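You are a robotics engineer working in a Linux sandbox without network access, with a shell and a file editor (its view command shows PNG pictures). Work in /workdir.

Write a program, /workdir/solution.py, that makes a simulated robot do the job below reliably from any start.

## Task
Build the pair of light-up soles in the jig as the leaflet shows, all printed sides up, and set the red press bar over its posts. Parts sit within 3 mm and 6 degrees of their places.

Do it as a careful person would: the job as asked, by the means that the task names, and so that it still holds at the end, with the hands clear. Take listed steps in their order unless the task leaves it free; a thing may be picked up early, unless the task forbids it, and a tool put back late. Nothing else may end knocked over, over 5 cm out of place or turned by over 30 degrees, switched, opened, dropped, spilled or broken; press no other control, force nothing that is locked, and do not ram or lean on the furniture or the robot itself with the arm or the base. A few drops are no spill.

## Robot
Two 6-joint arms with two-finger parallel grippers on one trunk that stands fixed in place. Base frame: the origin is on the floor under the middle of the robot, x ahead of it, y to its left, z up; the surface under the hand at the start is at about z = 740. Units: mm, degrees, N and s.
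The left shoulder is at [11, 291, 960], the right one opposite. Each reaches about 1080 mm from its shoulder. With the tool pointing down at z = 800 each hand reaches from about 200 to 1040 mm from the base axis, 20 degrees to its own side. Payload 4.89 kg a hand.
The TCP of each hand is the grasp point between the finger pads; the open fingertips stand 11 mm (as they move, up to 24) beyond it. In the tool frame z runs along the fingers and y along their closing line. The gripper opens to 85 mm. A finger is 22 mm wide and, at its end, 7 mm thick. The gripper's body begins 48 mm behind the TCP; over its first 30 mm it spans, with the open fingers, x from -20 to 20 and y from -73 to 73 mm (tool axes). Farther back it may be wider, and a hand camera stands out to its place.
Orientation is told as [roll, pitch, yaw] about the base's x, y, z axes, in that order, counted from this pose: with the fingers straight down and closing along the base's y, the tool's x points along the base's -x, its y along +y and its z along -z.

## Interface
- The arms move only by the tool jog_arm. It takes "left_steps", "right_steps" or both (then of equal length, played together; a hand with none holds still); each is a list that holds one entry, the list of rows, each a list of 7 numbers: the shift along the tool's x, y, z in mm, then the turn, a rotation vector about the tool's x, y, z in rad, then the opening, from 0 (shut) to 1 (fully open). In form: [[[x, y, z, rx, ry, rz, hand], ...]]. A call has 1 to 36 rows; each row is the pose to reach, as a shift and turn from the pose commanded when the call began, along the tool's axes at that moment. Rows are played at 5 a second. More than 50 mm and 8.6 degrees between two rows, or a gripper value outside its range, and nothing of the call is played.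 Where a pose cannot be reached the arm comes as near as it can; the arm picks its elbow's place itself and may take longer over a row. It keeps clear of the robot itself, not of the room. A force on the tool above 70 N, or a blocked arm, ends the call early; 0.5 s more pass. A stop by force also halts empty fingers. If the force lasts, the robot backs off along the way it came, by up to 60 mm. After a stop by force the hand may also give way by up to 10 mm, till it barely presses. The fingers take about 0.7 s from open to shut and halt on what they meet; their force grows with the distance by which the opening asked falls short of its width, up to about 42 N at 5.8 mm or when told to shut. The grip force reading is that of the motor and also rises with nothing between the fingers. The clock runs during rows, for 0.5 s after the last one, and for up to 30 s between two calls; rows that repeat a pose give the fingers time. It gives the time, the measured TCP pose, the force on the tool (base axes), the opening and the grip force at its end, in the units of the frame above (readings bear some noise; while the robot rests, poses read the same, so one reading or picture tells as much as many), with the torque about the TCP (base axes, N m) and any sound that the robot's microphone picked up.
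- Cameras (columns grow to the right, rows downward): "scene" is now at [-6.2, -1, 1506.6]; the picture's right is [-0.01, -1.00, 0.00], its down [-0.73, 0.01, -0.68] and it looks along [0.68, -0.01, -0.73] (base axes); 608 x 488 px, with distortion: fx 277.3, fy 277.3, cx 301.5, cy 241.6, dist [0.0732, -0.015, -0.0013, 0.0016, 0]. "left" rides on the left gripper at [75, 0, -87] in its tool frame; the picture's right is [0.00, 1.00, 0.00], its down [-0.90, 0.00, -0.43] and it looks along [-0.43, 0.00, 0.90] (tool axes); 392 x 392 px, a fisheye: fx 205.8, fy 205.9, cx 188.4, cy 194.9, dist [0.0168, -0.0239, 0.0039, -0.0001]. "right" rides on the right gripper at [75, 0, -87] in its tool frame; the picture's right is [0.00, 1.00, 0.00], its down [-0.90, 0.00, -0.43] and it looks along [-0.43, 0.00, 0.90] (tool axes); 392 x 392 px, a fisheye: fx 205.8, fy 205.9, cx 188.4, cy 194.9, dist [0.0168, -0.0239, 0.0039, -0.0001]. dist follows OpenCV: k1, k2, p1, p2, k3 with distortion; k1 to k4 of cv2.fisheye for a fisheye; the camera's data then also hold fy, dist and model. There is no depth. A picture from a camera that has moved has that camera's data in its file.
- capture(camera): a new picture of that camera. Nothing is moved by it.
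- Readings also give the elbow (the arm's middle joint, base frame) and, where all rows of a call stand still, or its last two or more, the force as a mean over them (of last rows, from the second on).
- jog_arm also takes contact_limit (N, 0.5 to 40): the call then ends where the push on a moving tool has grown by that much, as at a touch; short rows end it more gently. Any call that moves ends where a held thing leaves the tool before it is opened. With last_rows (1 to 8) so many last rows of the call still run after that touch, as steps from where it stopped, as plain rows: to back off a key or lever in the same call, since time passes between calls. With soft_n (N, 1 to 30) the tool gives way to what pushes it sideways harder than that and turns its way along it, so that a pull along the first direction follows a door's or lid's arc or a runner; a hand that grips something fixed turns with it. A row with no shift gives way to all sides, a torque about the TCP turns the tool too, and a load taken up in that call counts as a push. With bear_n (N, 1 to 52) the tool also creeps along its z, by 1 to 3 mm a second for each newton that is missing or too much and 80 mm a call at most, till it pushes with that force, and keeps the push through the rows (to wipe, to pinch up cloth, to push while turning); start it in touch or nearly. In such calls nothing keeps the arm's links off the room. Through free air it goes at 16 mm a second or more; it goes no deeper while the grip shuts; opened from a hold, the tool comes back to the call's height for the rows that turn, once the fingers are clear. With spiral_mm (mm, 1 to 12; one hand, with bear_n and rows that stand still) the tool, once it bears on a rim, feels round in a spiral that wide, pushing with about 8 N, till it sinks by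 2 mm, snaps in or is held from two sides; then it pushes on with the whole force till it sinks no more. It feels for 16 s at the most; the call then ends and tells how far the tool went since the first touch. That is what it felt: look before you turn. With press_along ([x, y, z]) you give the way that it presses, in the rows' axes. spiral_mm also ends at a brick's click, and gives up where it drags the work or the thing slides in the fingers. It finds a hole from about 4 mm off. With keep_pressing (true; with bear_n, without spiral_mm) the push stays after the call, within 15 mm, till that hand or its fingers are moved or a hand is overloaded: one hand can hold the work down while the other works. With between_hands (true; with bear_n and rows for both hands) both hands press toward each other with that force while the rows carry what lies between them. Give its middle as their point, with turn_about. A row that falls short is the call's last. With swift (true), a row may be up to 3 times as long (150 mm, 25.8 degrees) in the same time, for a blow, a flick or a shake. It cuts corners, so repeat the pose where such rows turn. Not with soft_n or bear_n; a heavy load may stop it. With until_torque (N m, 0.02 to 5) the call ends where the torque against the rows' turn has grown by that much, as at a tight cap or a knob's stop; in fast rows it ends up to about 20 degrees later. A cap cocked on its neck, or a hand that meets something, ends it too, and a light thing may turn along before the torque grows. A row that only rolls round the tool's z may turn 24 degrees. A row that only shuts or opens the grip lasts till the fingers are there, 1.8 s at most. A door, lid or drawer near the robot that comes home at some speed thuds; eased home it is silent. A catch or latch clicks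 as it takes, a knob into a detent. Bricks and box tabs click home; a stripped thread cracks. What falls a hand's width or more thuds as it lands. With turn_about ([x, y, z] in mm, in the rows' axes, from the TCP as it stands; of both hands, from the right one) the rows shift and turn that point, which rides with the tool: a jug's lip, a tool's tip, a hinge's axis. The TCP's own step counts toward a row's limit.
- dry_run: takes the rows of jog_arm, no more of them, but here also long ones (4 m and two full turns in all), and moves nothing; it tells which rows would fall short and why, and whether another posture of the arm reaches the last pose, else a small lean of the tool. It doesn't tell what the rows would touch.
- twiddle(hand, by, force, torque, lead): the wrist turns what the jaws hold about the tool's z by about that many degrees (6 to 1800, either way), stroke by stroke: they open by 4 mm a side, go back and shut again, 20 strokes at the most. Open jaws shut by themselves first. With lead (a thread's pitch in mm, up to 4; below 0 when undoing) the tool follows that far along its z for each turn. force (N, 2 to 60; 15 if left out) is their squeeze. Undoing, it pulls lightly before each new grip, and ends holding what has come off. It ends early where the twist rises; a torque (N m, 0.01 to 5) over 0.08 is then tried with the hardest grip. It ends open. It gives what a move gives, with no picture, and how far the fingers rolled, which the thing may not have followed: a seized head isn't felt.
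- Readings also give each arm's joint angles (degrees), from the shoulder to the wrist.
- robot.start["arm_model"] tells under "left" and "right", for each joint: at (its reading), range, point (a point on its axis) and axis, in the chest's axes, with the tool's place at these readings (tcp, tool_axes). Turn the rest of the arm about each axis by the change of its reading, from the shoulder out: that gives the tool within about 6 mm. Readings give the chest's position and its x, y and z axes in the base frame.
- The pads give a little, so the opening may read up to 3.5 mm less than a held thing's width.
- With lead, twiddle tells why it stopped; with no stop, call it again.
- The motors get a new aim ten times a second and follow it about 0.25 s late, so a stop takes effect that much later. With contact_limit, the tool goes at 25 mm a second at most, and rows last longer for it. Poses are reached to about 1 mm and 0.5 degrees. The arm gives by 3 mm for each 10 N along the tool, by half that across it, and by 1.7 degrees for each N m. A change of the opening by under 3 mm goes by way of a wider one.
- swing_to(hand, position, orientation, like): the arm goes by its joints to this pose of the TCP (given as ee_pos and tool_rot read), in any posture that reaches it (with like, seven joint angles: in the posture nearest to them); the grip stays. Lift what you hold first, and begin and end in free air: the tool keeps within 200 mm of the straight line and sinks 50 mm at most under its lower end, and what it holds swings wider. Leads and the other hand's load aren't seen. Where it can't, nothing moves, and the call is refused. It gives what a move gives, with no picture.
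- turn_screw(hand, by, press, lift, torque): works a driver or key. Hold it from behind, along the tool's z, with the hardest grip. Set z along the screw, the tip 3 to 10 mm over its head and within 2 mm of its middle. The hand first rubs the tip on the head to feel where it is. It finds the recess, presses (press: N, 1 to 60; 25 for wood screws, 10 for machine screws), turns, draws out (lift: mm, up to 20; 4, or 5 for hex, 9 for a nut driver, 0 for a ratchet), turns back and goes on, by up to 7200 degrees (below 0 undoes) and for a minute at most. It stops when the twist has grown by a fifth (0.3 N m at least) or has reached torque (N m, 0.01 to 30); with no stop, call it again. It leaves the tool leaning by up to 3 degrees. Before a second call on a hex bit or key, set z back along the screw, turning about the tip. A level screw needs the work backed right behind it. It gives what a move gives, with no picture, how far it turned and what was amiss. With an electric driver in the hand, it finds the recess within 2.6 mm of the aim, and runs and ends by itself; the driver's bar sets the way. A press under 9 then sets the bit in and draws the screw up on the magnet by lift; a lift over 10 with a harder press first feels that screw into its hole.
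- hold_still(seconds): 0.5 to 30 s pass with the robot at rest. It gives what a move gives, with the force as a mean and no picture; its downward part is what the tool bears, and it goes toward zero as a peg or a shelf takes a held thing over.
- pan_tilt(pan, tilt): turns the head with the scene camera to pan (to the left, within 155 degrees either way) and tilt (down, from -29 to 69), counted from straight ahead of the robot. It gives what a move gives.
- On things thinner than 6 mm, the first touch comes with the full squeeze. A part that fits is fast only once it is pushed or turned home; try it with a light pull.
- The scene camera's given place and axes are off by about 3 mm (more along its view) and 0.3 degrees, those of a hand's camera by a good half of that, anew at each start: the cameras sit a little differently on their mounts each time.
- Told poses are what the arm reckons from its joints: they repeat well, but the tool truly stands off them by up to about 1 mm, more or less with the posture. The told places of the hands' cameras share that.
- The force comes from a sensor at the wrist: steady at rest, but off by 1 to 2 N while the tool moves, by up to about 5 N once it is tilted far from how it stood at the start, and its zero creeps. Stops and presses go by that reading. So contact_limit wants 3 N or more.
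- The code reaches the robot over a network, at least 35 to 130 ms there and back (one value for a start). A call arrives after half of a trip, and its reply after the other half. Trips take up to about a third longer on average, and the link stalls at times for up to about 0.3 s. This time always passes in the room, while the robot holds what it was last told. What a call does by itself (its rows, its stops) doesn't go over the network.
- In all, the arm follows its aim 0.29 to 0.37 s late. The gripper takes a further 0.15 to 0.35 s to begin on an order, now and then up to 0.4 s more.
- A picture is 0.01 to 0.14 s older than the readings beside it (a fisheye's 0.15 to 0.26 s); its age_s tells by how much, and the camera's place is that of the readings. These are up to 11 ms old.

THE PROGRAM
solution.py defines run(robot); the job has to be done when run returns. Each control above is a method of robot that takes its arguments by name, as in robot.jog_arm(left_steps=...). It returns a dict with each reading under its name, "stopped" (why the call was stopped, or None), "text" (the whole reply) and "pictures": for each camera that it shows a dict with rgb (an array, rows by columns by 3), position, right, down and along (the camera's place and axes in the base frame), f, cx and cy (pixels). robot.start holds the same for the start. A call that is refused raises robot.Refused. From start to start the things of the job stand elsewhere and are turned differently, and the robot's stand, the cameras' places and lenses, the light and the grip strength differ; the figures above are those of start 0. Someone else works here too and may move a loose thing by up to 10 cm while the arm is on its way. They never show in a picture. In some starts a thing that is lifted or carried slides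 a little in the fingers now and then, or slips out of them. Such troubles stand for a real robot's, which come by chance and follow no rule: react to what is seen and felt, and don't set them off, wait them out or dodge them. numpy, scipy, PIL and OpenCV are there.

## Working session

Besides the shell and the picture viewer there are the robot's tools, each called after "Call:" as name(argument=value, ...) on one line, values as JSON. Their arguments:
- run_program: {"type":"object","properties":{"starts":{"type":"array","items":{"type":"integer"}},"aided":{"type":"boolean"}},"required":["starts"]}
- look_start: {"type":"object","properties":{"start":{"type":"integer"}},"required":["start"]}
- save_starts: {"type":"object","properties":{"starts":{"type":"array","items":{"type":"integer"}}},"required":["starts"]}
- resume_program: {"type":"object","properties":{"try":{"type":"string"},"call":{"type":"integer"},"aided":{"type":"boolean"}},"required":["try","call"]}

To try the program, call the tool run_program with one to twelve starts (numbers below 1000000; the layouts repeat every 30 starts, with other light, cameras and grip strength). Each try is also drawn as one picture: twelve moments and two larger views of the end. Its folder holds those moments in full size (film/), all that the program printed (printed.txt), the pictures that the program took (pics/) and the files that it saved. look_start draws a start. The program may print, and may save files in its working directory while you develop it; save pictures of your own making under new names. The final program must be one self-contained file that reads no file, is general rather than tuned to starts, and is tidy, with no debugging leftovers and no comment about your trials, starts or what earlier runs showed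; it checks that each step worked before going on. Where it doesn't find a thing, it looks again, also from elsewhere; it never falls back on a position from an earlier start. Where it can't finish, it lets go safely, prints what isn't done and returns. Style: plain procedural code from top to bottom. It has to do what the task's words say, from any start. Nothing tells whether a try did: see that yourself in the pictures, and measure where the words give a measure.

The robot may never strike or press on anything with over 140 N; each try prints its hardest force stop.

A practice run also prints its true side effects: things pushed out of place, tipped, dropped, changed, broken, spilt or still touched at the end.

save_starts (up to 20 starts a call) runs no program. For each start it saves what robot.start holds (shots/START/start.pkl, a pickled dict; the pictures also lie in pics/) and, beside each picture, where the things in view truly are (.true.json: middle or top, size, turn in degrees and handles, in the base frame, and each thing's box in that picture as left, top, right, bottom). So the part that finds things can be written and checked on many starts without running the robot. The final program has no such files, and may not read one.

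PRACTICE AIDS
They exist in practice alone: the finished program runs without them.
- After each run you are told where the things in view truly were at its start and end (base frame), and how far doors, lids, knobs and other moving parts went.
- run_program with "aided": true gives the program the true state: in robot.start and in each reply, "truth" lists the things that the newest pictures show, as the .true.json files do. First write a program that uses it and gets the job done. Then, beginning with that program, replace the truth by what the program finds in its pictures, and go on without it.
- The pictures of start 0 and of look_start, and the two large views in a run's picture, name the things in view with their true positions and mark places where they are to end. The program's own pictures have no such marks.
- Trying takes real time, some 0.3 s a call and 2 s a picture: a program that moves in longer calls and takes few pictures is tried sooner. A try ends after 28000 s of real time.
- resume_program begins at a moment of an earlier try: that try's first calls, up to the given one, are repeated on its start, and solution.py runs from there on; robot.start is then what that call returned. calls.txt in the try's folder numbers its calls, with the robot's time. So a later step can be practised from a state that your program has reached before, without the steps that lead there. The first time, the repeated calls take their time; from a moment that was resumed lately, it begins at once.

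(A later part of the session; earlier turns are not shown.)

```bash
cd /workdir && ls && wc -l src/*.py solution.py && cat build.sh && cat src/z_dev.py
```

```text
X.pkl
after.sh
build.sh
camlib.py
core.py
ed.py
ev.sh
lg.sh
lib0.py
modelfit.py
mont.py
ov.py
per.py
pics
runs
shots
show.py
solution.py
src
start0
stats.py
t_adj.py
t_arch.py
t_arch2.py
t_arch3.py
t_arch4.py
t_blot.py
t_close.py
t_col.py
t_dims.py
t_disc.py
t_id.py
t_mask.py
t_plan.py
t_plan2.py
t_print.py
t_scene.py
t_where.py
truth.py
v
why.sh
   208 src/a_shapes.py
   261 src/b_sight.py
   196 src/c_arms.py
   215 src/d_find.py
   619 src/e_work.py
    37 src/x_aim.py
    27 src/x_ins.py
    91 src/z_dev.py
  1591 solution.py
  3245 total
#!/bin/bash
# build.sh dev|final [mode]
cd /workdir
cat src/a_shapes.py src/b_sight.py src/c_arms.py src/d_find.py src/e_work.py > core.py
if [ "$1" = dev ]; then (cat core.py; echo "EXTRA_LOG = (); MODE = '$2'"; cat src/z_dev.py) > solution.py; else cp core.py solution.py; fi
python3 -c "import ast,sys; ast.parse(open('/workdir/solution.py').read())" && echo built


# ======================= development logging =======================
import pickle as _pk, time as _time
np.set_printoptions(precision=2, suppress=True, linewidth=220)
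_D = dict(rig=None, n=0, fits=[])
import builtins as _b
_log = open('log.txt', 'w')
def print(*a):
    _b.print(*a, file=_log, flush=True)
    if str(a[0]).startswith(('Not done', 'END', 'A move')): _b.print(*a)
def _t(): return f"[{_D['rig']['reading']['t']:.0f}s c{_D.get('calls',0)}]" if _D['rig'] else ''
def _f(v):
    if isinstance(v, np.ndarray): return '(' + ' '.join(f'{x:.2f}'.rstrip('0').rstrip('.') for x in v.ravel()[:12]) + ')'
    if isinstance(v, dict): return '' if ('image' in v or 'robot' in v) else '{' + ' '.join(f'{k}={_f(x)}' for k, x in v.items()) + '}'
    if isinstance(v, (tuple, list)): return '[' + ' '.join(_f(x) for x in v) + ']'
    if isinstance(v, float): return f'{v:.2f}'
    return '' if callable(v) else str(v)
def _notes(r): return [l[:200] for l in r['text'].split('\n') if l and not l.startswith(('left_', 'right_', 'left joints', 'right joints', 'chest', 'head pan', 't:', 'stopped in'))]
def _wrap(name, pre=False, extra=None):
    f = globals()[name]
    def g(*a, **k):
        if a and isinstance(a[0], dict) and 'robot' in a[0]: _D['rig'] = a[0]
        if pre and name == 'inspect': _pk.dump(({x: y for x, y in a[0].items() if x not in ('robot', 'reading')}, a[1:], _D['n']), open(f"rig{_D['calls']}.pkl", 'wb'))
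        if pre: print(_t(), '>', name, _f(a), _f(k))
        r = f(*a, **k)
        print(_t(), ' ', name, '' if pre else _f([x for x in a if isinstance(x, str)]), '->', _f(r), extra(a, r) if extra else '')
        if name in ('identify', 'is_seated', 'survey') and 'truth' in _D:
            ks = [x.replace('tread', 'outsole') for x in a if isinstance(x, str) and x not in SIDES]
            T = _D['truth']; T = T['things'] if isinstance(T, dict) else T
            print('        truth', [(t['name'][:9], t['centre'], t['yaw'] + 90, t['tilt']) for t in T if (ks and ks[0] in t['name']) or (not ks and t['tilt'] > 2 and t['name'] != 'leaflet')])
        return r
    globals()[name] = g
_fit = fit
def fit(views, model, guess, spread, *a, **k):
    r = _fit(views, model, guess, spread, *a, **k)
    print('        fit', [v.get('n') for v in views], _f(r[0]), f'q={r[1]:.2f}')
    _D['fits'].append(([(v.get('n'), v['camera']) for v in views], model, np.array(guess), spread, k, r))
    return r
_mv = make_view
def make_view(picture, *a, **k):
    v = _mv(picture, *a, **k); _D['n'] += 1; v['n'] = _D['n']
    _pk.dump((picture, [np.copy(x) if isinstance(x, np.ndarray) else x for x in a], k), open(f"view{_D['n']}.pkl", 'wb'))
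    return v
_move = move
def move(rig, hand, *poses, **k):
    _D['rig'] = rig
    ok = _move(rig, hand, *poses, **k); r = rig['reading']
    if not ok or 'contact_limit' in k or 'bear_n' in k or (not poses):
        print('      move', hand, 'spiral' if 'spiral_mm' in k else 'bear' if 'bear_n' in k else 'touch' if 'contact_limit' in k else '', 'ok' if ok else 'STOP', _f(tcp(rig, hand)), 'want', _f(poses[-1]) if poses else '', 'F', r[hand + '_contact_force'], 'T', r[hand + '_wrist_torque'], 'gap', gap(rig, hand),
              (r['stopped'] or '')[:90] if 'as much as was asked' not in (r['stopped'] or '') else '', _notes(r) or '')
    elif _notes(r): print('      NOTE', _notes(r))
    return ok
for _n in ('inspect', 'set_down', 'insert', 'turn_over', 'salvage', 'nudge'): _wrap(_n, pre=True)
for _n in ('identify', 'find_blotch', 'grasp', 'measure_held', 'is_seated', 'find_fixtures', 'survey') + EXTRA_LOG: 
    if _n in globals(): _wrap(_n)
_wrap('calibrate', extra=lambda a, r: _f(a[0]['jig'].get(a[1])) + _f(a[0]['mount'][a[1]]) + _f(a[0]['leaflet']))
class _Counter:
    def __init__(s, r): s.r = r; s.start = r.start; s.Refused = r.Refused
    def __getattr__(s, n):
        f = getattr(s.r, n)
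        def g(**k):
            _D['calls'] = _D.get('calls', 0) + 1
            if n == 'jog_arm' and _D.get('drop'):
                key = _D['drop'][0] + '_steps'
                if key in k and len(k[key][0]) > 5:
                    rows = k[key][0]; cut = _rng.integers(1, len(rows) - 2)
                    for row in rows[cut:]: row[6] = min(1.0, (_D['drop'][1] + 9) / 85)
                    print('      DROP at row', cut, 'of', len(rows)); _D['drop'] = None
            r = f(**k)
            if n == 'capture' and 'truth' in r: _D['truth'] = r['truth']
            return r
        return g
_run = run
def run(robot):
    try: _run(_Counter(robot))
    finally:
        _pk.dump(_D['fits'], open('fits.pkl', 'wb'))
        print('END', _t(), len(_D['rig']['done']), 'done; views', _D['n'], 'cpu', round(_time.process_time()))
if 'drop' in MODE:
    _ins, _step, _dropped = insert, do_step, []
    def insert(rig, kind, side, hand, held, width):
        global _rng
        if not _dropped: _rng = np.random.default_rng(int(abs(rig['jig']['left'][0] * 1e4)) % 100000 + len(MODE))
        if _dropped.count(kind) < 1 and (kind in INSERTS or 'all' in MODE): _D['drop'] = hand, width; _dropped.append(kind)
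        r = _ins(rig, kind, side, hand, held, width); _D['drop'] = None
        return r
    def do_step(rig, kind):
        ok = _step(rig, kind)
        if not ok: print('Not done (dev)', kind, _t())
        return ok
```

```bash
cd /workdir && cat src/e_work.py
```

```text
# ---------------------------------------------------------------- grasping

# Where the fingers may take a part, the best first: how far along it, and its width there.
THICK_GRIPS, THIN_GRIPS = [(-28.0, 58.5), (38.0, 73.0), (-55.0, 59.0)], [(-28.0, 50.7), (38.0, 65.0)]
GRIPS = {'outsole': THICK_GRIPS, 'tread': THICK_GRIPS, 'midsole': THIN_GRIPS, 'insole': THIN_GRIPS,
         'light module': [(0.0, 22.0)], 'arch support': [(0.0, 16.0)], 'toe cushion': [(0.0, 34.0)],
         'press bar': [(0.0, 28.0), (32.0, 28.0)]}
# The height of the fingertips over a held part's underside.
TIPS = {'outsole': 9.0, 'tread': 7.0, 'light module': 7.0, 'arch support': 6.5, 'toe cushion': 7.0, 'midsole': 3.0,
        'insole': 0.5, 'press bar': 11.0}
LOAD = {'outsole': 120.0, 'tread': 120.0, 'midsole': 115.0, 'insole': 115.0, 'press bar': 115.0}
SQUEEZE = 7.0
TIPPING = 52.0  # the turn after which a part that stood on its edge falls flat
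MOST_TRIES = 6  # to take a part from one place
DETOUR = 30.0  # the cost of a grasp after which the part has to be set down and taken anew
# A finger's thickness and half its width, by the height over its tip.
FINGER = ([0, 8, 9, 36, 45, 60], [7.5, 7.5, 13.5, 13.5, 31, 31], [11, 11, 11, 11, 14, 20])


def grips_on(kind):
    """The ways to set the fingers on a part: their place and turn on it, its width there, whether it
    can be seated so, and a cost. Some reach less far down or stand aside, for a part in a tight spot."""
    if kind not in INSERTS:
        for (rank, (along, width)), turn, higher in itertools.product(
                enumerate(GRIPS[kind]), (0, 180), (0,) if kind in THIN else (0, 14.0 - TIPS[kind])):
            yield np.array([along, 0, higher, turn]), width, True, 6 * rank + 2 * higher
        return
    for turn, aside in itertools.product(range(0, 360, 15), (0, 5, -5)):
        square = kind == 'toe cushion' or turn % 180 == 0
        width = GRIPS[kind][0][1] if square else np.ptp(footprint(kind)[0] @ frame(0, 0, 0, turn)[:2, 1])
        seatable = square and not aside
        cost = DETOUR * (not seatable) + abs(aside) + (0 if square else 3 + abs(wrap(turn, 90)) / 4)
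        yield within([0, 0, 0, turn], [aside, 0, 0])[:4], width, seatable, cost


def grip_in_part(kind, spot, width, lean):
    """The hand's pose in the part's frame. A leaning hand has the lowest corner of its pads near
    the part's middle."""
    if not lean:
        return within(spot, [0, 0, TIPS[kind] + tip_reach(width)])
    corner = within(spot, [2.5 * np.sign(lean), 0, 2.5, 0, lean])
    return within(corner, [-11 * np.sign(lean), 0, tip_reach(width)])


def grasp_pose(rig, hand, kind, pose, grip):
    """The hand's pose for a grip. It leans with a long part that lies aslant."""
    if kind in INSERTS or np.abs(pose[4:]).max() < 4:
        pose = np.r_[pose[:2], carry(pose, [grip[0], 0, 0])[2], pose[3], 0, 0]
    return unwound(rig, hand, within(pose, grip))


def room_map(view, kind, side, pose):
    """A function that gives the distance of points from whatever lies on the table round a part."""
    grid = ground_grid(pose[:2] - 130, pose[:2] + 130, TABLE, 1.0)
    others = ((colour_layer(view, 'table') < 0.3) & (view['clear'] > 0)).astype(np.uint8)
    outline = footprint(kind, side, 1.5)[0]
    for piece in np.array_split(np.argsort(outline[:, 0]), 6 if kind in SOLES else 1):
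        ends = np.abs(outline[:, 0] - outline[piece, 0].mean()) <= np.ptp(outline[piece, 0]) / 2 + 5
        cover(view, others, carry(pose, np.vstack([at_height(outline[ends], z) for z in (0, HEIGHT[kind])])))
    taken = cv2.morphologyEx(sample(others, project(view, grid), cv2.INTER_NEAREST), cv2.MORPH_OPEN,
                             np.ones((3, 3), np.uint8))
    room = cv2.distanceTransform(1 - taken, cv2.DIST_L2, 5) - cv2.distanceTransform(taken, cv2.DIST_L2, 5)
    return lambda points: sample(room, (points[None, :, :2] - grid[0, 0, :2])[..., ::-1])[0]


def obstacles(rig, hand):
    """Points on the upper edges of the jig, its posts and the parts built in."""
    jig = rig['jig'][hand]
    clouds = [carry(jig, at_height(box_outline(100, 130, 8)[0], HEIGHT['jig']))]
    for y, z in itertools.product((-POST_Y, POST_Y), (POST_TOP, POST_TOP - 15, POST_TOP - 30)):
        clouds.append(carry(jig, at_height(box_outline(5, 5, 5, (POST_X, y))[0], z)))
    for kind, side in rig['done']:
        for grow in (0, -3.3) if kind == 'outsole' else (0,):
            clouds.append(carry(seat(rig, hand, kind, side), at_height(footprint(kind, side, grow)[0], HEIGHT[kind])))
    return np.vstack(clouds)


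def clearance(points, pose, opening):
    """The least distance of the points from the gripper and from the space between its fingers."""
    local = carry(relative(pose, np.zeros(6)), points)
    x, y, z = np.abs(local[:, 0]), np.abs(local[:, 1]), local[:, 2] + tip_reach(opening)
    thickness, half_width = (np.interp(z, FINGER[0], sizes) for sizes in FINGER[1:])
    fingers = np.where(z > -0.5, np.maximum(x - half_width, y - opening / 2 - thickness), np.inf)
    body = np.linalg.norm(local[:, None] - OPEN_HAND[:2, :3], axis=2) - OPEN_HAND[:2, 3] - 3
    return min(fingers.min(), body.min())


def seating_pose(rig, hand, kind, side, held, width):
    """The hand's pose that puts the held part into its seat, or None if the arm can't reach it.
    `held` is the part's pose in the hand's frame."""
    place, options = seat(rig, hand, kind, side), []
    for turn in range(0, 360, SYMMETRY.get(kind, 360)):
        pose = hand_for(place + [0, 0, 0, turn, 0, 0], held)
        if feasible(rig, hand, pose, hand_balls(width, LOAD.get(kind, 0))):
            pose = unwound(rig, hand, pose)
            awkward = abs(wrap(pose[3] - place[3])) if kind != 'press bar' else abs(posture(rig, hand, pose)[1])
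            options.append((awkward, pose))
    return min(options, key=lambda option: option[0])[1] if options else None


def hand_for(place, held):
    """The hand's pose that brings the held part to the place, with the fingertips level."""
    pose = numbers(frame(*place) @ np.linalg.inv(frame(*held)))
    pose[5] = 0.0
    return pose + np.r_[place[:3] - within(pose, held)[:3], 0, 0, 0]


def plan_grasp(rig, kind, side, pose, room=None, overturned=False, limit=np.inf):
    """The best way to take a part that belongs on this side, at a cost under the limit, or None. A
    direct grasp can put it into its seat, or hand it over if it is upside down; after any other it
    has to be set down where it is easier to take."""
    fixed = {hand: obstacles(rig, hand) for hand in SIDES}
    best = None
    for (spot, width, seatable, cost), hand in itertools.product(sorted(grips_on(kind), key=lambda g: g[3]), SIDES):
        if cost >= limit:
            break
        for lean in (0, 10, -10, 18, -18, 26, 34, 42) if kind in INSERTS and not spot[:2].any() else (0,):
            grip = grip_in_part(kind, spot, width, lean)
            goal = grasp_pose(rig, hand, kind, pose, grip)
            if feasible(rig, hand, goal, hand_balls(width + 9), FULL_STRETCH - 3 if lean else EASY_STRETCH):
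                break
        else:
            continue
        direct = seatable and not lean and (overturned or seating_pose(
            rig, hand, kind, side, relative(grip, np.zeros(6)), width) is not None)
        length, wrist = posture(rig, hand, goal)
        cost += DETOUR * (seatable and not direct) + abs(lean) / 4 + abs(wrist) / 60
        cost += length / 100 + max(0, length - 770) / 10
        cost += 25 * sum(np.linalg.norm(failed[:2] - goal[:2]) < 12 and abs(wrap(failed[3] - goal[3])) < 20
                         for failed in rig['failed_grasps'])
        for play, risk in ((4.5, 0), (2.5, 6)):
            opening = width + 2 * play
            space = clearance(fixed[hand], goal, opening) if cost + risk < limit else 0.0
            if space < 1.0:
                continue
            if room is not None:
                tips = [(x, s * y, -tip_reach(width)) for x in (-11, -4, 4, 11) for s in (1, -1)
                        for y in (opening / 2, opening / 2 + 7)]
                space = min(space, room(carry(goal, tips)).min())
            risk += 2 * np.clip(5 - space, 0, 5) + 20 * np.clip(1 - space, 0, 4)
            if cost + risk < limit:
                limit = cost + risk
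                best = dict(hand=hand, grip=grip, width=width, opening=opening, direct=direct, cost=limit)
    return best


def tries_at(rig, pose):
    return sum(np.linalg.norm(tried[:2] - pose[:2]) < 10 for tried in rig['tried'])


def is_holding(rig, hand, width):
    return width - 3.7 < gap(rig, hand) < width + 2.0


def grasp(rig, find):
    """Take a part as planned. Gives its pose in the hand's frame, or None with the hand empty."""
    hand, kind, pose, grip, width = (find[key] for key in ('hand', 'kind', 'pose', 'grip', 'width'))
    goal = grasp_pose(rig, hand, kind, pose, grip)
    top = carry(pose, at_height(footprint(kind)[0], HEIGHT[kind]))[:, 2].max()
    hover = max(TABLE + 34, top + 10) - (goal[2] - tip_reach(width))
    if not travel(rig, hand, lifted(goal, goal[2] + hover), opening=find['opening'], rest=3):
        rig['failed_grasps'].append(goal)
        return None
    view, model = look(rig, hand), edge_model(kind, find['side'], off_table=pose[2] > TABLE + 6)
    tilt = 0.2 if kind not in THIN and np.abs(pose[4:]).max() < 1 else 2.0
    pose, quality = fit([find['view'], view], model, pose, (3, 3, 4, 3, tilt, tilt), reaches=(5, 3, 2, 1.5))
    if fit([view], model, pose, np.full(6, 0.2), reaches=(1.5,))[1] < LEAST_QUALITY - 0.1:
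        rig['failed_grasps'].append(goal)
        return None
    if kind == 'toe cushion':
        pose[3] = goal[3] - grip[3]
    goal = grasp_pose(rig, hand, kind, pose, grip)
    move(rig, hand, lifted(goal, goal[2] + hover - 3), step=3.0)
    if touch_down(rig, hand, goal[2], step=3.0) or tcp(rig, hand)[2] < goal[2] + 1.5:
        move(rig, hand, opening=width - SQUEEZE, rest=5)
        if is_holding(rig, hand, width):
            held = relative(tcp(rig, hand), pose)
            move(rig, hand, lifted(rig['aim'][hand], goal[2] + 15), step=5.0)
            return held
        set_opening(rig, hand, find['opening'])
    rig['failed_grasps'].append(goal)
    rise(rig, hand)
    return None


def measure_held(rig, hand, kind, side, held, view):
    """The part's pose in the hand's frame, or None if it isn't seen there. The pads set an insert
    straight; any part may have slid along them or swung between them."""
    model = edge_model(kind, side, off_table=True)
    in_hand = dict(view, camera=np.linalg.inv(frame(*tcp(rig, hand))) @ view['camera'])
    if kind in INSERTS:
        yaw = held[3] if kind == 'toe cushion' else held[3] - wrap(held[3], 180)
        held, sway = np.array([held[0], 0, held[2], yaw, held[4], 0]), (0.3, 0.1)
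    else:
        sway = 2.0, 3.0
    sat, quality = fit([in_hand], model, held, (0.6, sway[0], 0.25, sway[1], 0.3, 0.3), reaches=(3, 2, 1.5, 1.5))
    if quality > 0.72:
        return sat
    fits = [fit([in_hand], model, held + [x, 0, z, 0, 0, 0], (3, sway[0], 2, sway[1], 5, 1), reaches=(6, 4, 2.5, 1.5))
            for x, z in ((0, 0), (-4, 0), (4, 0), (0, -4))]
    slid, slid_quality = max(fits, key=lambda entry: entry[1])
    if max(quality, slid_quality) < LEAST_QUALITY - 0.1:
        return None
    return slid if slid_quality > quality + 0.15 else sat


# ---------------------------------------------------------------- seating

# How far over its seat a part first meets the edge of its recess, or the bar its posts.
ENTRY = {'outsole': 5.0, 'light module': 5.0, 'arch support': 5.0, 'toe cushion': 5.0, 'midsole': 10.0,
         'insole': 3.0, 'press bar': 20.5}
# How far each number of a part's pose may be from that of its seat.
INSERT_PLAY, LONG_PLAY = (2.2, 2.2, 2.5, 5, 6, 6), (2.5, 2.5, 2.0, 3, 1.5, 3.5)


def measure_outsole(rig, hand, side, view):
    """Note how the outsole lies in its cavity, which leaves it some play."""
    filled = [kind for kind in INSERTS if (kind, side) in rig['done']]
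    guess = within(rig['jig'][hand], rig['outsoles'].get(side, seat_in_jig(rig, 'outsole', side)))
    pose, quality = fit([view], edge_model('outsole', side, filled), guess, (1, 1, 0.15, 1, 0.1, 0.1),
                        reaches=(2.5, 1.5, 1.5))
    if quality > LEAST_QUALITY:
        found = relative(rig['jig'][hand], pose)
        rig['outsoles'][side] = np.r_[found[:2], CAVITY_FLOOR, found[3], 0, 0]


def wiggle(rig, hand, radius, turn, force):
    """Bear down lightly and feel round in a spiral, rocking about the vertical, and come back."""
    middle = rig['aim'][hand]
    shares = np.r_[np.linspace(0.3, 1, 12), np.ones(6), 0.6, 0.3, 0, 0]
    angles = np.arange(len(shares)) * 2 * np.pi / 7.5
    move(rig, hand, *(middle + share * np.array([radius * np.cos(a), radius * np.sin(a), 0, turn * np.sin(0.6 * a), 0, 0])
                      for share, a in zip(shares, angles)), bear_n=force)


def insert(rig, kind, side, hand, held, width):
    """Bring the held part into its seat. True once it is as deep as the fingers let it go."""
    load = LOAD.get(kind, 0)
    for _ in range(3):
        goal = seating_pose(rig, hand, kind, side, held, width)
        if goal is None or not is_holding(rig, hand, width):
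            return False
        hover = lifted(goal, goal[2] + ENTRY[kind] + (20 if kind in INSERTS else 10))
        if np.linalg.norm(rig['aim'][hand][:2] - goal[:2]) < 10:
            move(rig, hand, lifted(rig['aim'][hand], hover[2]), hover, step=8.0, rest=2)
        else:
            travel(rig, hand, hover, load, rest=2)
        if not is_holding(rig, hand, width):
            return False
        view = look(rig, hand)
        held = measure_held(rig, hand, kind, side, held, view)
        if held is None:
            return False
        if kind in INSERTS:
            outline = footprint(kind, grow=2.0)[0]
            cover(view, view['clear'], carry(within(tcp(rig, hand), held),
                                             np.vstack([at_height(outline, z) for z in (0, HEIGHT[kind])])))
            measure_outsole(rig, hand, side, view)
        goal = seating_pose(rig, hand, kind, side, held, width)
        if goal is None:
            return False
        tips = relative(held, [0, 0, -tip_reach(width)])[2]
        depth = ENTRY[kind] if kind == 'press bar' else min(ENTRY[kind], tips)
        deep_enough = goal[2] + ENTRY[kind] - (depth - 1.5)
        move(rig, hand, lifted(goal, goal[2] + ENTRY[kind] + 1.0), step=5.0, rest=1)
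        move(rig, hand, rest=6 + int(depth / 2.5), bear_n=5.0)
        if tcp(rig, hand)[2] > deep_enough and is_holding(rig, hand, width):
            wiggle(rig, hand, 1.3, 0.6 if load else 1.5, 4.0)
        if tcp(rig, hand)[2] > deep_enough and is_holding(rig, hand, width):
            move(rig, hand, rest=3, bear_n=9.0, spiral_mm=3.0)
        print('      entered', round(goal[2] + ENTRY[kind] - tcp(rig, hand)[2], 1), 'of', round(depth, 1), 'goal', goal, 'off', (tcp(rig, hand) - goal)[[0, 1, 3]])
< truncated lines 272-320 >
...), relative(place, lying), round(quality, 2))
        return (colour_share(view, COLOUR[kind], face) > 0.7 and not is_overturned(view, kind, place)
                and press_home(rig, hand, kind, side, lying if quality > LEAST_QUALITY else place))
    pose, quality = fit([*views, view], model, place, (2, 2, 3, 3, 2, 0.5 if kind == 'press bar' else 2),
                        reaches=(4, 2.5, 1.5, 1.5))
    offset = np.abs(relative(place, pose))
    print('      offset', relative(place, pose), round(quality, 2))
    if quality < LEAST_QUALITY or is_overturned(view, kind, pose) \
            or (offset > (INSERT_PLAY if kind in INSERTS else LONG_PLAY)).any():
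        return False
    if kind != 'press bar':
        measure_outsole(rig, hand, side, view)
    return True


def free_place(rig, hand, kind, side, pose, held, lean, extra):
    """A free place on the table where this hand can set the held part down and a hand can take it
    from for its seat. Gives the part's pose there."""
    view = rig['overview']
    grid = ground_grid(WORK_LOW, WORK_HIGH, TABLE, 5.0)
    blue = (sample(colour_layer(view, 'table'), project(view, grid)) > 0.4).astype(np.uint8)
    for taken in rig['set_down']:
        blue[np.linalg.norm(grid[..., :2] - taken[:2], axis=-1) < taken[2]] = 0
    room = cv2.distanceTransform(np.pad(blue, 1), cv2.DIST_L2, 5)[1:-1, 1:-1] * 5.0
    need = max(LOAD.get(kind, 35), 35 + extra) + 25
    places = grid[::4, ::4][room[::4, ::4] > need]
    cost = np.linalg.norm(places[:, :2] - pose[:2], axis=1) + np.linalg.norm(places[:, :2] - rig['jig'][hand][:2], axis=1)
    for place in places[np.argsort(cost)][:200]:
        for yaw in ((pose[3],) if lean else ()) + (rig['jig'][hand][3], 60, -60):
            there = np.r_[place, yaw, 0, 0]
            goal = hand_for(there, held)
            if feasible(rig, hand, goal, hand_balls(load=LOAD.get(kind, 0)), EASY_STRETCH - 10, 25) \
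                    and clearance(obstacles(rig, hand), goal, FULL_OPENING) > 5 \
                    and plan_grasp(rig, kind, side, there, limit=11.0) is not None:
                return there
    return None


def set_down(rig, hand, kind, side, pose, held, width, roll=0.0):
    """Put the held part down on a free place of the table, from where it is taken anew. With the hand
    rolled, a part that stood on its edge falls flat there. Gives the place, or None if the part
    slipped out on the way."""
    place = free_place(rig, hand, kind, side, pose, held, abs(rig['aim'][hand][4]) > 5, 45.0 if roll else 0.0)
    if place is None:
        place = pose
    goal = hand_for(place, held)
    travel(rig, hand, lifted(goal, goal[2] + 30), LOAD.get(kind, 0))
    if roll and is_holding(rig, hand, width):
        rolled = [rig['aim'][hand] + [0, 0, 10, 0, 0, sign * roll] for sign in (1, -1)]
        move(rig, hand, min(rolled, key=lambda way: posture(rig, hand, way)[0]))
    if not is_holding(rig, hand, width):
        return None
    touch_down(rig, hand, TABLE + 10, force=3.0, step=3.0)
    if roll:
        move(rig, hand, rig['aim'][hand] + [0, 0, 3, 0, 0, 0])
    set_opening(rig, hand, width + 7)
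    here = rig['aim'][hand]
    move(rig, hand, np.r_[carry(here, [0, 0, 35 if roll else 15]), here[3:]], step=4.0)
    if roll:
        move(rig, hand, np.r_[here[:2], TRAVEL, here[3], 0, 0])
    rig['set_down'].append((*place[:2], LOAD.get(kind, 20) + 15))
    return place


def nudge(rig, pose):
    """Drag a part that is hemmed in a little way into the open, with the shut fingers on top of it.
    Gives its new place, or None."""
    walls = obstacles(rig, 'left')
    if is_over_jig(rig, pose):
        walls = walls[walls[:, 2] > TABLE + HEIGHT['jig'] + 3]
    ends = [within([*pose[:2], TABLE + RIM_TOP + 2 + tip_reach(2), yaw], [15, 0, 0]) for yaw in range(0, 360, 20)]
    end = max(ends, key=lambda point: np.linalg.norm(walls[:, :2] - point[:2], axis=1).min())
    for hand, turn in itertools.product((nearer_hand(pose), other(nearer_hand(pose))), (90, -90)):
        start = unwound(rig, hand, within(end, [-12, 0, 0, turn]))
        if feasible(rig, hand, start, hand_balls(2)) and clearance(obstacles(rig, hand), start, 2) > 1:
            park(rig, other(hand))
            travel(rig, hand, lifted(start, start[2] + 28), opening=2, rest=2)
            if not touch_down(rig, hand, TABLE + 5 + tip_reach(2), force=3.0):
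                move(rig, hand, np.r_[end[:2], rig['aim'][hand][2:]], step=1.5, rest=2, bear_n=4.0)
            rise(rig, hand)
            return lifted(end, TABLE)
    return None


def salvage(rig, kind, pose, breadth):
    """Take a part that lies in no known way, feeling for the ground, and lay it flat on the table. An
    insert on its edge is taken by its ends and tipped. Gives the part's new place, or None."""
    on_edge = breadth < min(GRIPS[kind][0][1] - 1.5, 21)
    by_ends = on_edge and kind in INSERTS
    span = 2 * INSERTS[kind][0] if by_ends else breadth
    opening = min(span + 13, FULL_OPENING)
    ground = TABLE + is_over_jig(rig, pose) * (1.5 + (HEIGHT['jig'] if kind in INSERTS else RIM_TOP))
    ways = []
    for hand, turn, along in itertools.product(SIDES, (0, 180), (0,) if kind in INSERTS else (0, 35, -35)):
        low = unwound(rig, hand, within(lifted(pose, ground), [along, 0, tip_reach(opening), turn + 90 * by_ends]))
        if feasible(rig, hand, low, hand_balls(opening)) and clearance(obstacles(rig, hand), low, opening) > 1:
            ways.append((np.abs(posture(rig, hand, low)).sum() + 10 * abs(along), hand, low))
    if not ways or tries_at(rig, pose) == MOST_TRIES - 1:
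        return nudge(rig, pose)
    _, hand, low = min(ways, key=lambda way: way[0])
    park(rig, other(hand))
    travel(rig, hand, lifted(low, TRAVEL), opening=opening)
    move(rig, hand, lifted(low, low[2] + 45), step=15.0)
    touch_down(rig, hand, low[2] - 1, force=3.0)
    move(rig, hand, rig['aim'][hand] + [0, 0, 3.5 + tip_reach(span) - tip_reach(opening), 0, 0, 0])
    move(rig, hand, opening=0.0, rest=7)
    width = gap(rig, hand)
    if not 3 < width < span + 3:
        set_opening(rig, hand, opening)
        rise(rig, hand)
        return None
    move(rig, hand, rig['aim'][hand] + [0, 0, 15, 0, 0, 0], step=5.0)
    held = relative(within([0, 0, 15, 0, TIPPING * by_ends], [0, 0, tip_reach(width)]), np.zeros(6))
    return set_down(rig, hand, kind, open_sides(rig, kind)[0], np.r_[pose[:2], TABLE, low[3:]], held, width,
                    TIPPING if on_edge and not by_ends else 0.0)


def turn_over(rig, giver, kind, held, width):
    """Pass a part that is upside down to the other hand, the two facing each other in the air.
    Gives that hand, the part's pose in it and its width there; or the same of the first hand if the
    other one didn't get hold of it."""
    taker = other(giver)
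    along = relative(held, np.zeros(6))[0]
    along, new_width = max(GRIPS[kind], key=lambda grip: abs(grip[0] - along))
    heading, turn, tilt = -45.0 * SIDES[giver], 0.0, (90.0, 0.0)
    if kind == 'light module':
        new_width, turn, tilt = 2 * INSERTS[kind][0], 90.0 * SIDES[giver], (0.0, 90.0 * SIDES[giver])
    offer = np.array([*HAND_OVER * [1, SIDES[giver], 1], heading, -90, 0])
    part = frame(*offer) @ frame(*held)
    pads = PAD_HEIGHT if kind == 'press bar' else 0.0
    depth = pads + min(HEIGHT[kind] + 1, 9)
    take = np.r_[(part @ [along, 0, depth - tip_reach(new_width), 1])[:3], heading + turn, *tilt]
    outward = np.r_[frame(0, 0, 0, heading)[:3, 0], 0, 0, 0]
    near, away = take + 60 * outward, np.r_[(take + 170 * outward)[:4], 0, 0]
    passed = (travel(rig, giver, np.r_[offer[:4], 0, 0], LOAD.get(kind, 0)) and move(rig, giver, offer)
              and travel(rig, taker, away, opening=new_width + 14) and move(rig, taker, near, rest=2)
              and move(rig, taker, take, step=5.0, contact_limit=6.0))
    if passed:
        move(rig, taker, opening=new_width - SQUEEZE, rest=6)
        passed = is_holding(rig, taker, new_width)
    if passed:
        set_opening(rig, giver, width + 12)
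    else:
        set_opening(rig, taker, new_width + 14)
    if np.linalg.norm((rig['aim'][taker] - take)[:3]) < 169:
        move(rig, taker, near, step=10.0)
        move(rig, taker, away)
    move(rig, giver, np.r_[rig['aim'][giver][:3], heading, 0, 0])
    if not passed:
        park(rig, taker)
        return giver, held, width
    park(rig, giver)
    upright = part @ frame(0, 0, HEIGHT[kind] + pads, 0, 0, 180)
    return taker, numbers(np.linalg.inv(frame(*take)) @ upright), new_width


# ---------------------------------------------------------------- the job


def open_sides(rig, kind):
    return [side for side in (['left'] if kind == 'press bar' else SIDES) if (kind, side) not in rig['done']]


def choose_side(rig, kind, pose):
    """The open seat that suits a part at this pose best, with an eye on the next part of its kind."""
    sides = open_sides(rig, kind)

    def cost(side, at):
        plan = plan_grasp(rig, kind, side, at)
        return plan['cost'] if plan else 100.0

    if len(sides) == 1:
        return sides[0]
    others = spots(rig, kind)[:1]
    return min(sides, key=lambda side: cost(side, pose) + sum(
        cost(rest, spot) for spot in others for rest in sides if rest != side))


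def inspect(rig, kind, rough):
    """Measure a loose part near a rough pose from above, with the hand that is to take it. Of a part
    that lies in no known way or defies the grasps, it gives just the place and the breadth."""
    side = 'left' if kind == 'tread' else choose_side(rig, kind, rough)
    plan = plan_grasp(rig, kind, side, rough, overturned=kind == 'tread')
    hand = plan['hand'] if plan else nearer_hand(rough)
    height = TRAVEL + (50 if kind == 'press bar' else 0)
    for _ in range(4):
        view = look_down_on(rig, hand, rough, height)
        found = identify(rig, view, kind, rough)
        blotch = find_blotch(rig, view, kind, rough) if rig['fallen'] and not found and kind not in SOLES else None
        if blotch and np.linalg.norm(blotch['pose'][:2] - rough[:2]) >= 12:
            rough = blotch['pose']
            continue
        if blotch:
            return blotch
        if not found:  # glare may hide it from straight above
            view = look_down_on(rig, hand, rough[:2] + [-45, 45 * SIDES[hand]], height)
            found = identify(rig, view, kind, rough)
        if not found:
            return None
        side, pose = found
        overturned = is_overturned(view, kind, pose)
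        if kind not in SOLES:
            side = choose_side(rig, kind, pose)
        if (kind, side) in rig['done'] and not overturned:
            return None
        room = room_map(view, kind, side, pose) if pose[2] < TABLE + 5 else None
        plan = plan_grasp(rig, kind, side, pose, room, overturned)
        if (plan and plan['hand'] != hand) or np.linalg.norm(pose[:2] - rough[:2]) > 30:
            hand, rough = plan['hand'] if plan else hand, pose
        elif kind not in SOLES and (not plan or tries_at(rig, pose) >= 3):
            return find_blotch(rig, view, kind, pose) or dict(pose=pose, breadth=GRIPS[kind][0][1])
        else:
            return plan and dict(plan, kind=kind, side=side, pose=pose, view=view, overturned=overturned)
    return None


def search(rig, kind):
    """A loose part of this kind and the way to take it, or None if there is none to be found."""
    for guise, rough in places_to_look(rig, kind):
        find = inspect(rig, guise, rough)
        if find is not None and tries_at(rig, find['pose']) < MOST_TRIES:
            return find
    return None


def build_in(rig, kind, find):
    """Bring a part into its seat, or to where it is better to take; the hand ends empty. Gives the
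    place at which to look for it if it isn't in its seat yet."""
    if 'breadth' in find:
        return salvage(rig, kind, find['pose'], find['breadth'])
    hand, side, pose, width = (find[key] for key in ('hand', 'side', 'pose', 'width'))
    held = grasp(rig, find)
    if held is None:
        return pose
    if find['direct'] and find['overturned'] and is_holding(rig, hand, width):
        hand, held, width = turn_over(rig, hand, find['kind'], held, width)
        side = other(side) if kind in SOLES else side
    elif find['direct'] and insert(rig, kind, side, hand, held, width):
        let_go(rig, hand, width)
        if not is_seated(rig, hand, kind, side, *([] if kind in THIN else [look(rig, hand)])):
            return seat(rig, hand, kind, side)
        rig['done'].append((kind, side))
        return None
    place = set_down(rig, hand, kind, side, pose, held, width) if is_holding(rig, hand, width) else None
    if place is not None:
        return place
    # The part has slipped out, perhaps over the jig or even into its seat.
    rig['fallen'] = True
    let_go(rig, hand, width + 4)
    if side in open_sides(rig, kind) and is_seated(rig, hand, kind, side):
        rig['done'].append((kind, side))
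        return None
    return rig['jig'][hand]


def do_step(rig, kind):
    """Bring every part of one kind into its seat."""
    rig.update(tried=[], failed_grasps=[], fallen=False)
    for _ in range(16):
        find = search(rig, kind) if open_sides(rig, kind) else None
        if find is None:
            break
        rig['tried'].append(find['pose'])
        place = build_in(rig, kind, find)
        if place is not None:
            spots(rig, kind).insert(0, place)
    return not open_sides(rig, kind)


def take_bearings(rig):
    """Find the jig and measure it with both hands. That also shows how far the head camera is off."""
    rough = find_fixtures(rig)
    if rough is None or not all(any(calibrate(rig, hand, rough) for _ in range(3)) for hand in SIDES):
        return False
    rig['head_shift'] = rig['jig']['left'][:2] - rough[:2]
    rig['overview']['camera'][:2, 3] += rig['head_shift']
    if rig['leaflet'] is not None:
        rig['leaflet'][:2] += rig['head_shift']
    return True


def run(robot):
    start = robot.start
    rig = dict(robot=robot, reading=start, aim={}, opening={hand: FULL_OPENING for hand in SIDES}, adrift=set(),
               shoulders={hand: np.add(start['chest position'], start['arm_model'][hand]['point'][0])
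                          for hand in SIDES},
               mount={hand: np.zeros(6) for hand in SIDES}, head_shift=np.zeros(2), jig={}, leaflet=None,
               outsoles={}, done=[])
    for hand in SIDES:
        rig['aim'][hand] = tcp(rig, hand)
    if take_bearings(rig):
        for kind in STEPS:
            if not do_step(rig, kind):
                break
    else:
        print('The jig was not found.')
    for hand in SIDES:
        park(rig, hand)
    missing = [kind if kind == 'press bar' else f'{side} {kind}' for kind in STEPS for side in open_sides(rig, kind)]
    print('Not done: ' + ', '.join(missing) if missing else 'Both soles are built and the press bar is on.')
```

```bash
cd /workdir && sed -n 270,322p src/e_work.py
```

```text
            move(rig, hand, rest=3, bear_n=9.0, spiral_mm=3.0)
        print('      entered', round(goal[2] + ENTRY[kind] - tcp(rig, hand)[2], 1), 'of', round(depth, 1), 'goal', goal, 'off', (tcp(rig, hand) - goal)[[0, 1, 3]])
        if tcp(rig, hand)[2] <= deep_enough:
            return is_holding(rig, hand, width)
    return False


def let_go(rig, hand, width):
    set_opening(rig, hand, width + 4.5)
    move(rig, hand, lifted(rig['aim'][hand], rig['aim'][hand][2] + 15), step=5.0, rest=2)


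def press_home(rig, hand, kind, side, lying):
    """Press a thin layer down at its toe and its heel with the shut fingers, since pictures hardly
    tell how deep it lies in the rim. An end that stays up is rubbed in. True once both are down."""
    place = seat(rig, hand, kind, side)
    top = place[2] + HEIGHT[kind] + tip_reach(2)
    ends_down = 0
    for along in (60, -62, 60, -62, 60):
        start, end = (np.r_[within(pose, [along, 0, 0])[:2], top + 20, place[3], 0, 0] for pose in (lying, place))
        if rig['aim'][hand][2] > top + 25:
            travel(rig, hand, start, opening=2, rest=3)
        elif not any(move(rig, hand, lifted(rig['aim'][hand], start[2]), start, step=25.0) for _ in range(2)):
            break
        touch_down(rig, hand, top - 3, force=5.0)
        if tcp(rig, hand)[2] > top + 1.0:
            print('      stuck', along, round(tcp(rig, hand)[2] - top, 1))
            move(rig, hand, lifted(end, rig['aim'][hand][2]), step=1.5, rest=2, bear_n=4.0)
            wiggle(rig, hand, 2.0, 0.0, 5.0)
        print('      pressed', along, round(tcp(rig, hand)[2] - top, 1))
        ends_down = ends_down + 1 if tcp(rig, hand)[2] <= top + 1.0 else 0
        if ends_down == 2:
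            break
    rise(rig, hand)
    return ends_down == 2


def is_seated(rig, hand, kind, side, *views):
    """Look, and for the thin layers feel, whether a part lies in its seat. Views from beside it tell
    its height better."""
    if kind in THIN and not feasible(rig, hand, within(seat(rig, hand, kind, side), [65, 0, 30])):
        hand = other(hand)
    place, model = seat(rig, hand, kind, side), edge_model(kind, side, seated=True)
    if kind == 'press bar':
        view = look_down_on(rig, hand, place, TRAVEL + 60)
    else:
        view = look_down_on(rig, hand, seat(rig, hand, 'outsole', side))
    if kind in THIN:
        face = carry(place, at_height(sole_outline(side, -6.0)[0], HEIGHT[kind]))
        lying, quality = fit([view], model, place + [0, 0, 3, 0, 0, 0], (5, 5, 3, 4, 3, 3), reaches=(8, 6, 4, 2.5, 1.5))
        print('      grey', round(colour_share(view, COLOUR[kind], face), 2), relative(place, lying), round(quality, 2))
        return (colour_share(view, COLOUR[kind], face) > 0.7 and not is_overturned(view, kind, place)
                and press_home(rig, hand, kind, side, lying if quality > LEAST_QUALITY else place))
```

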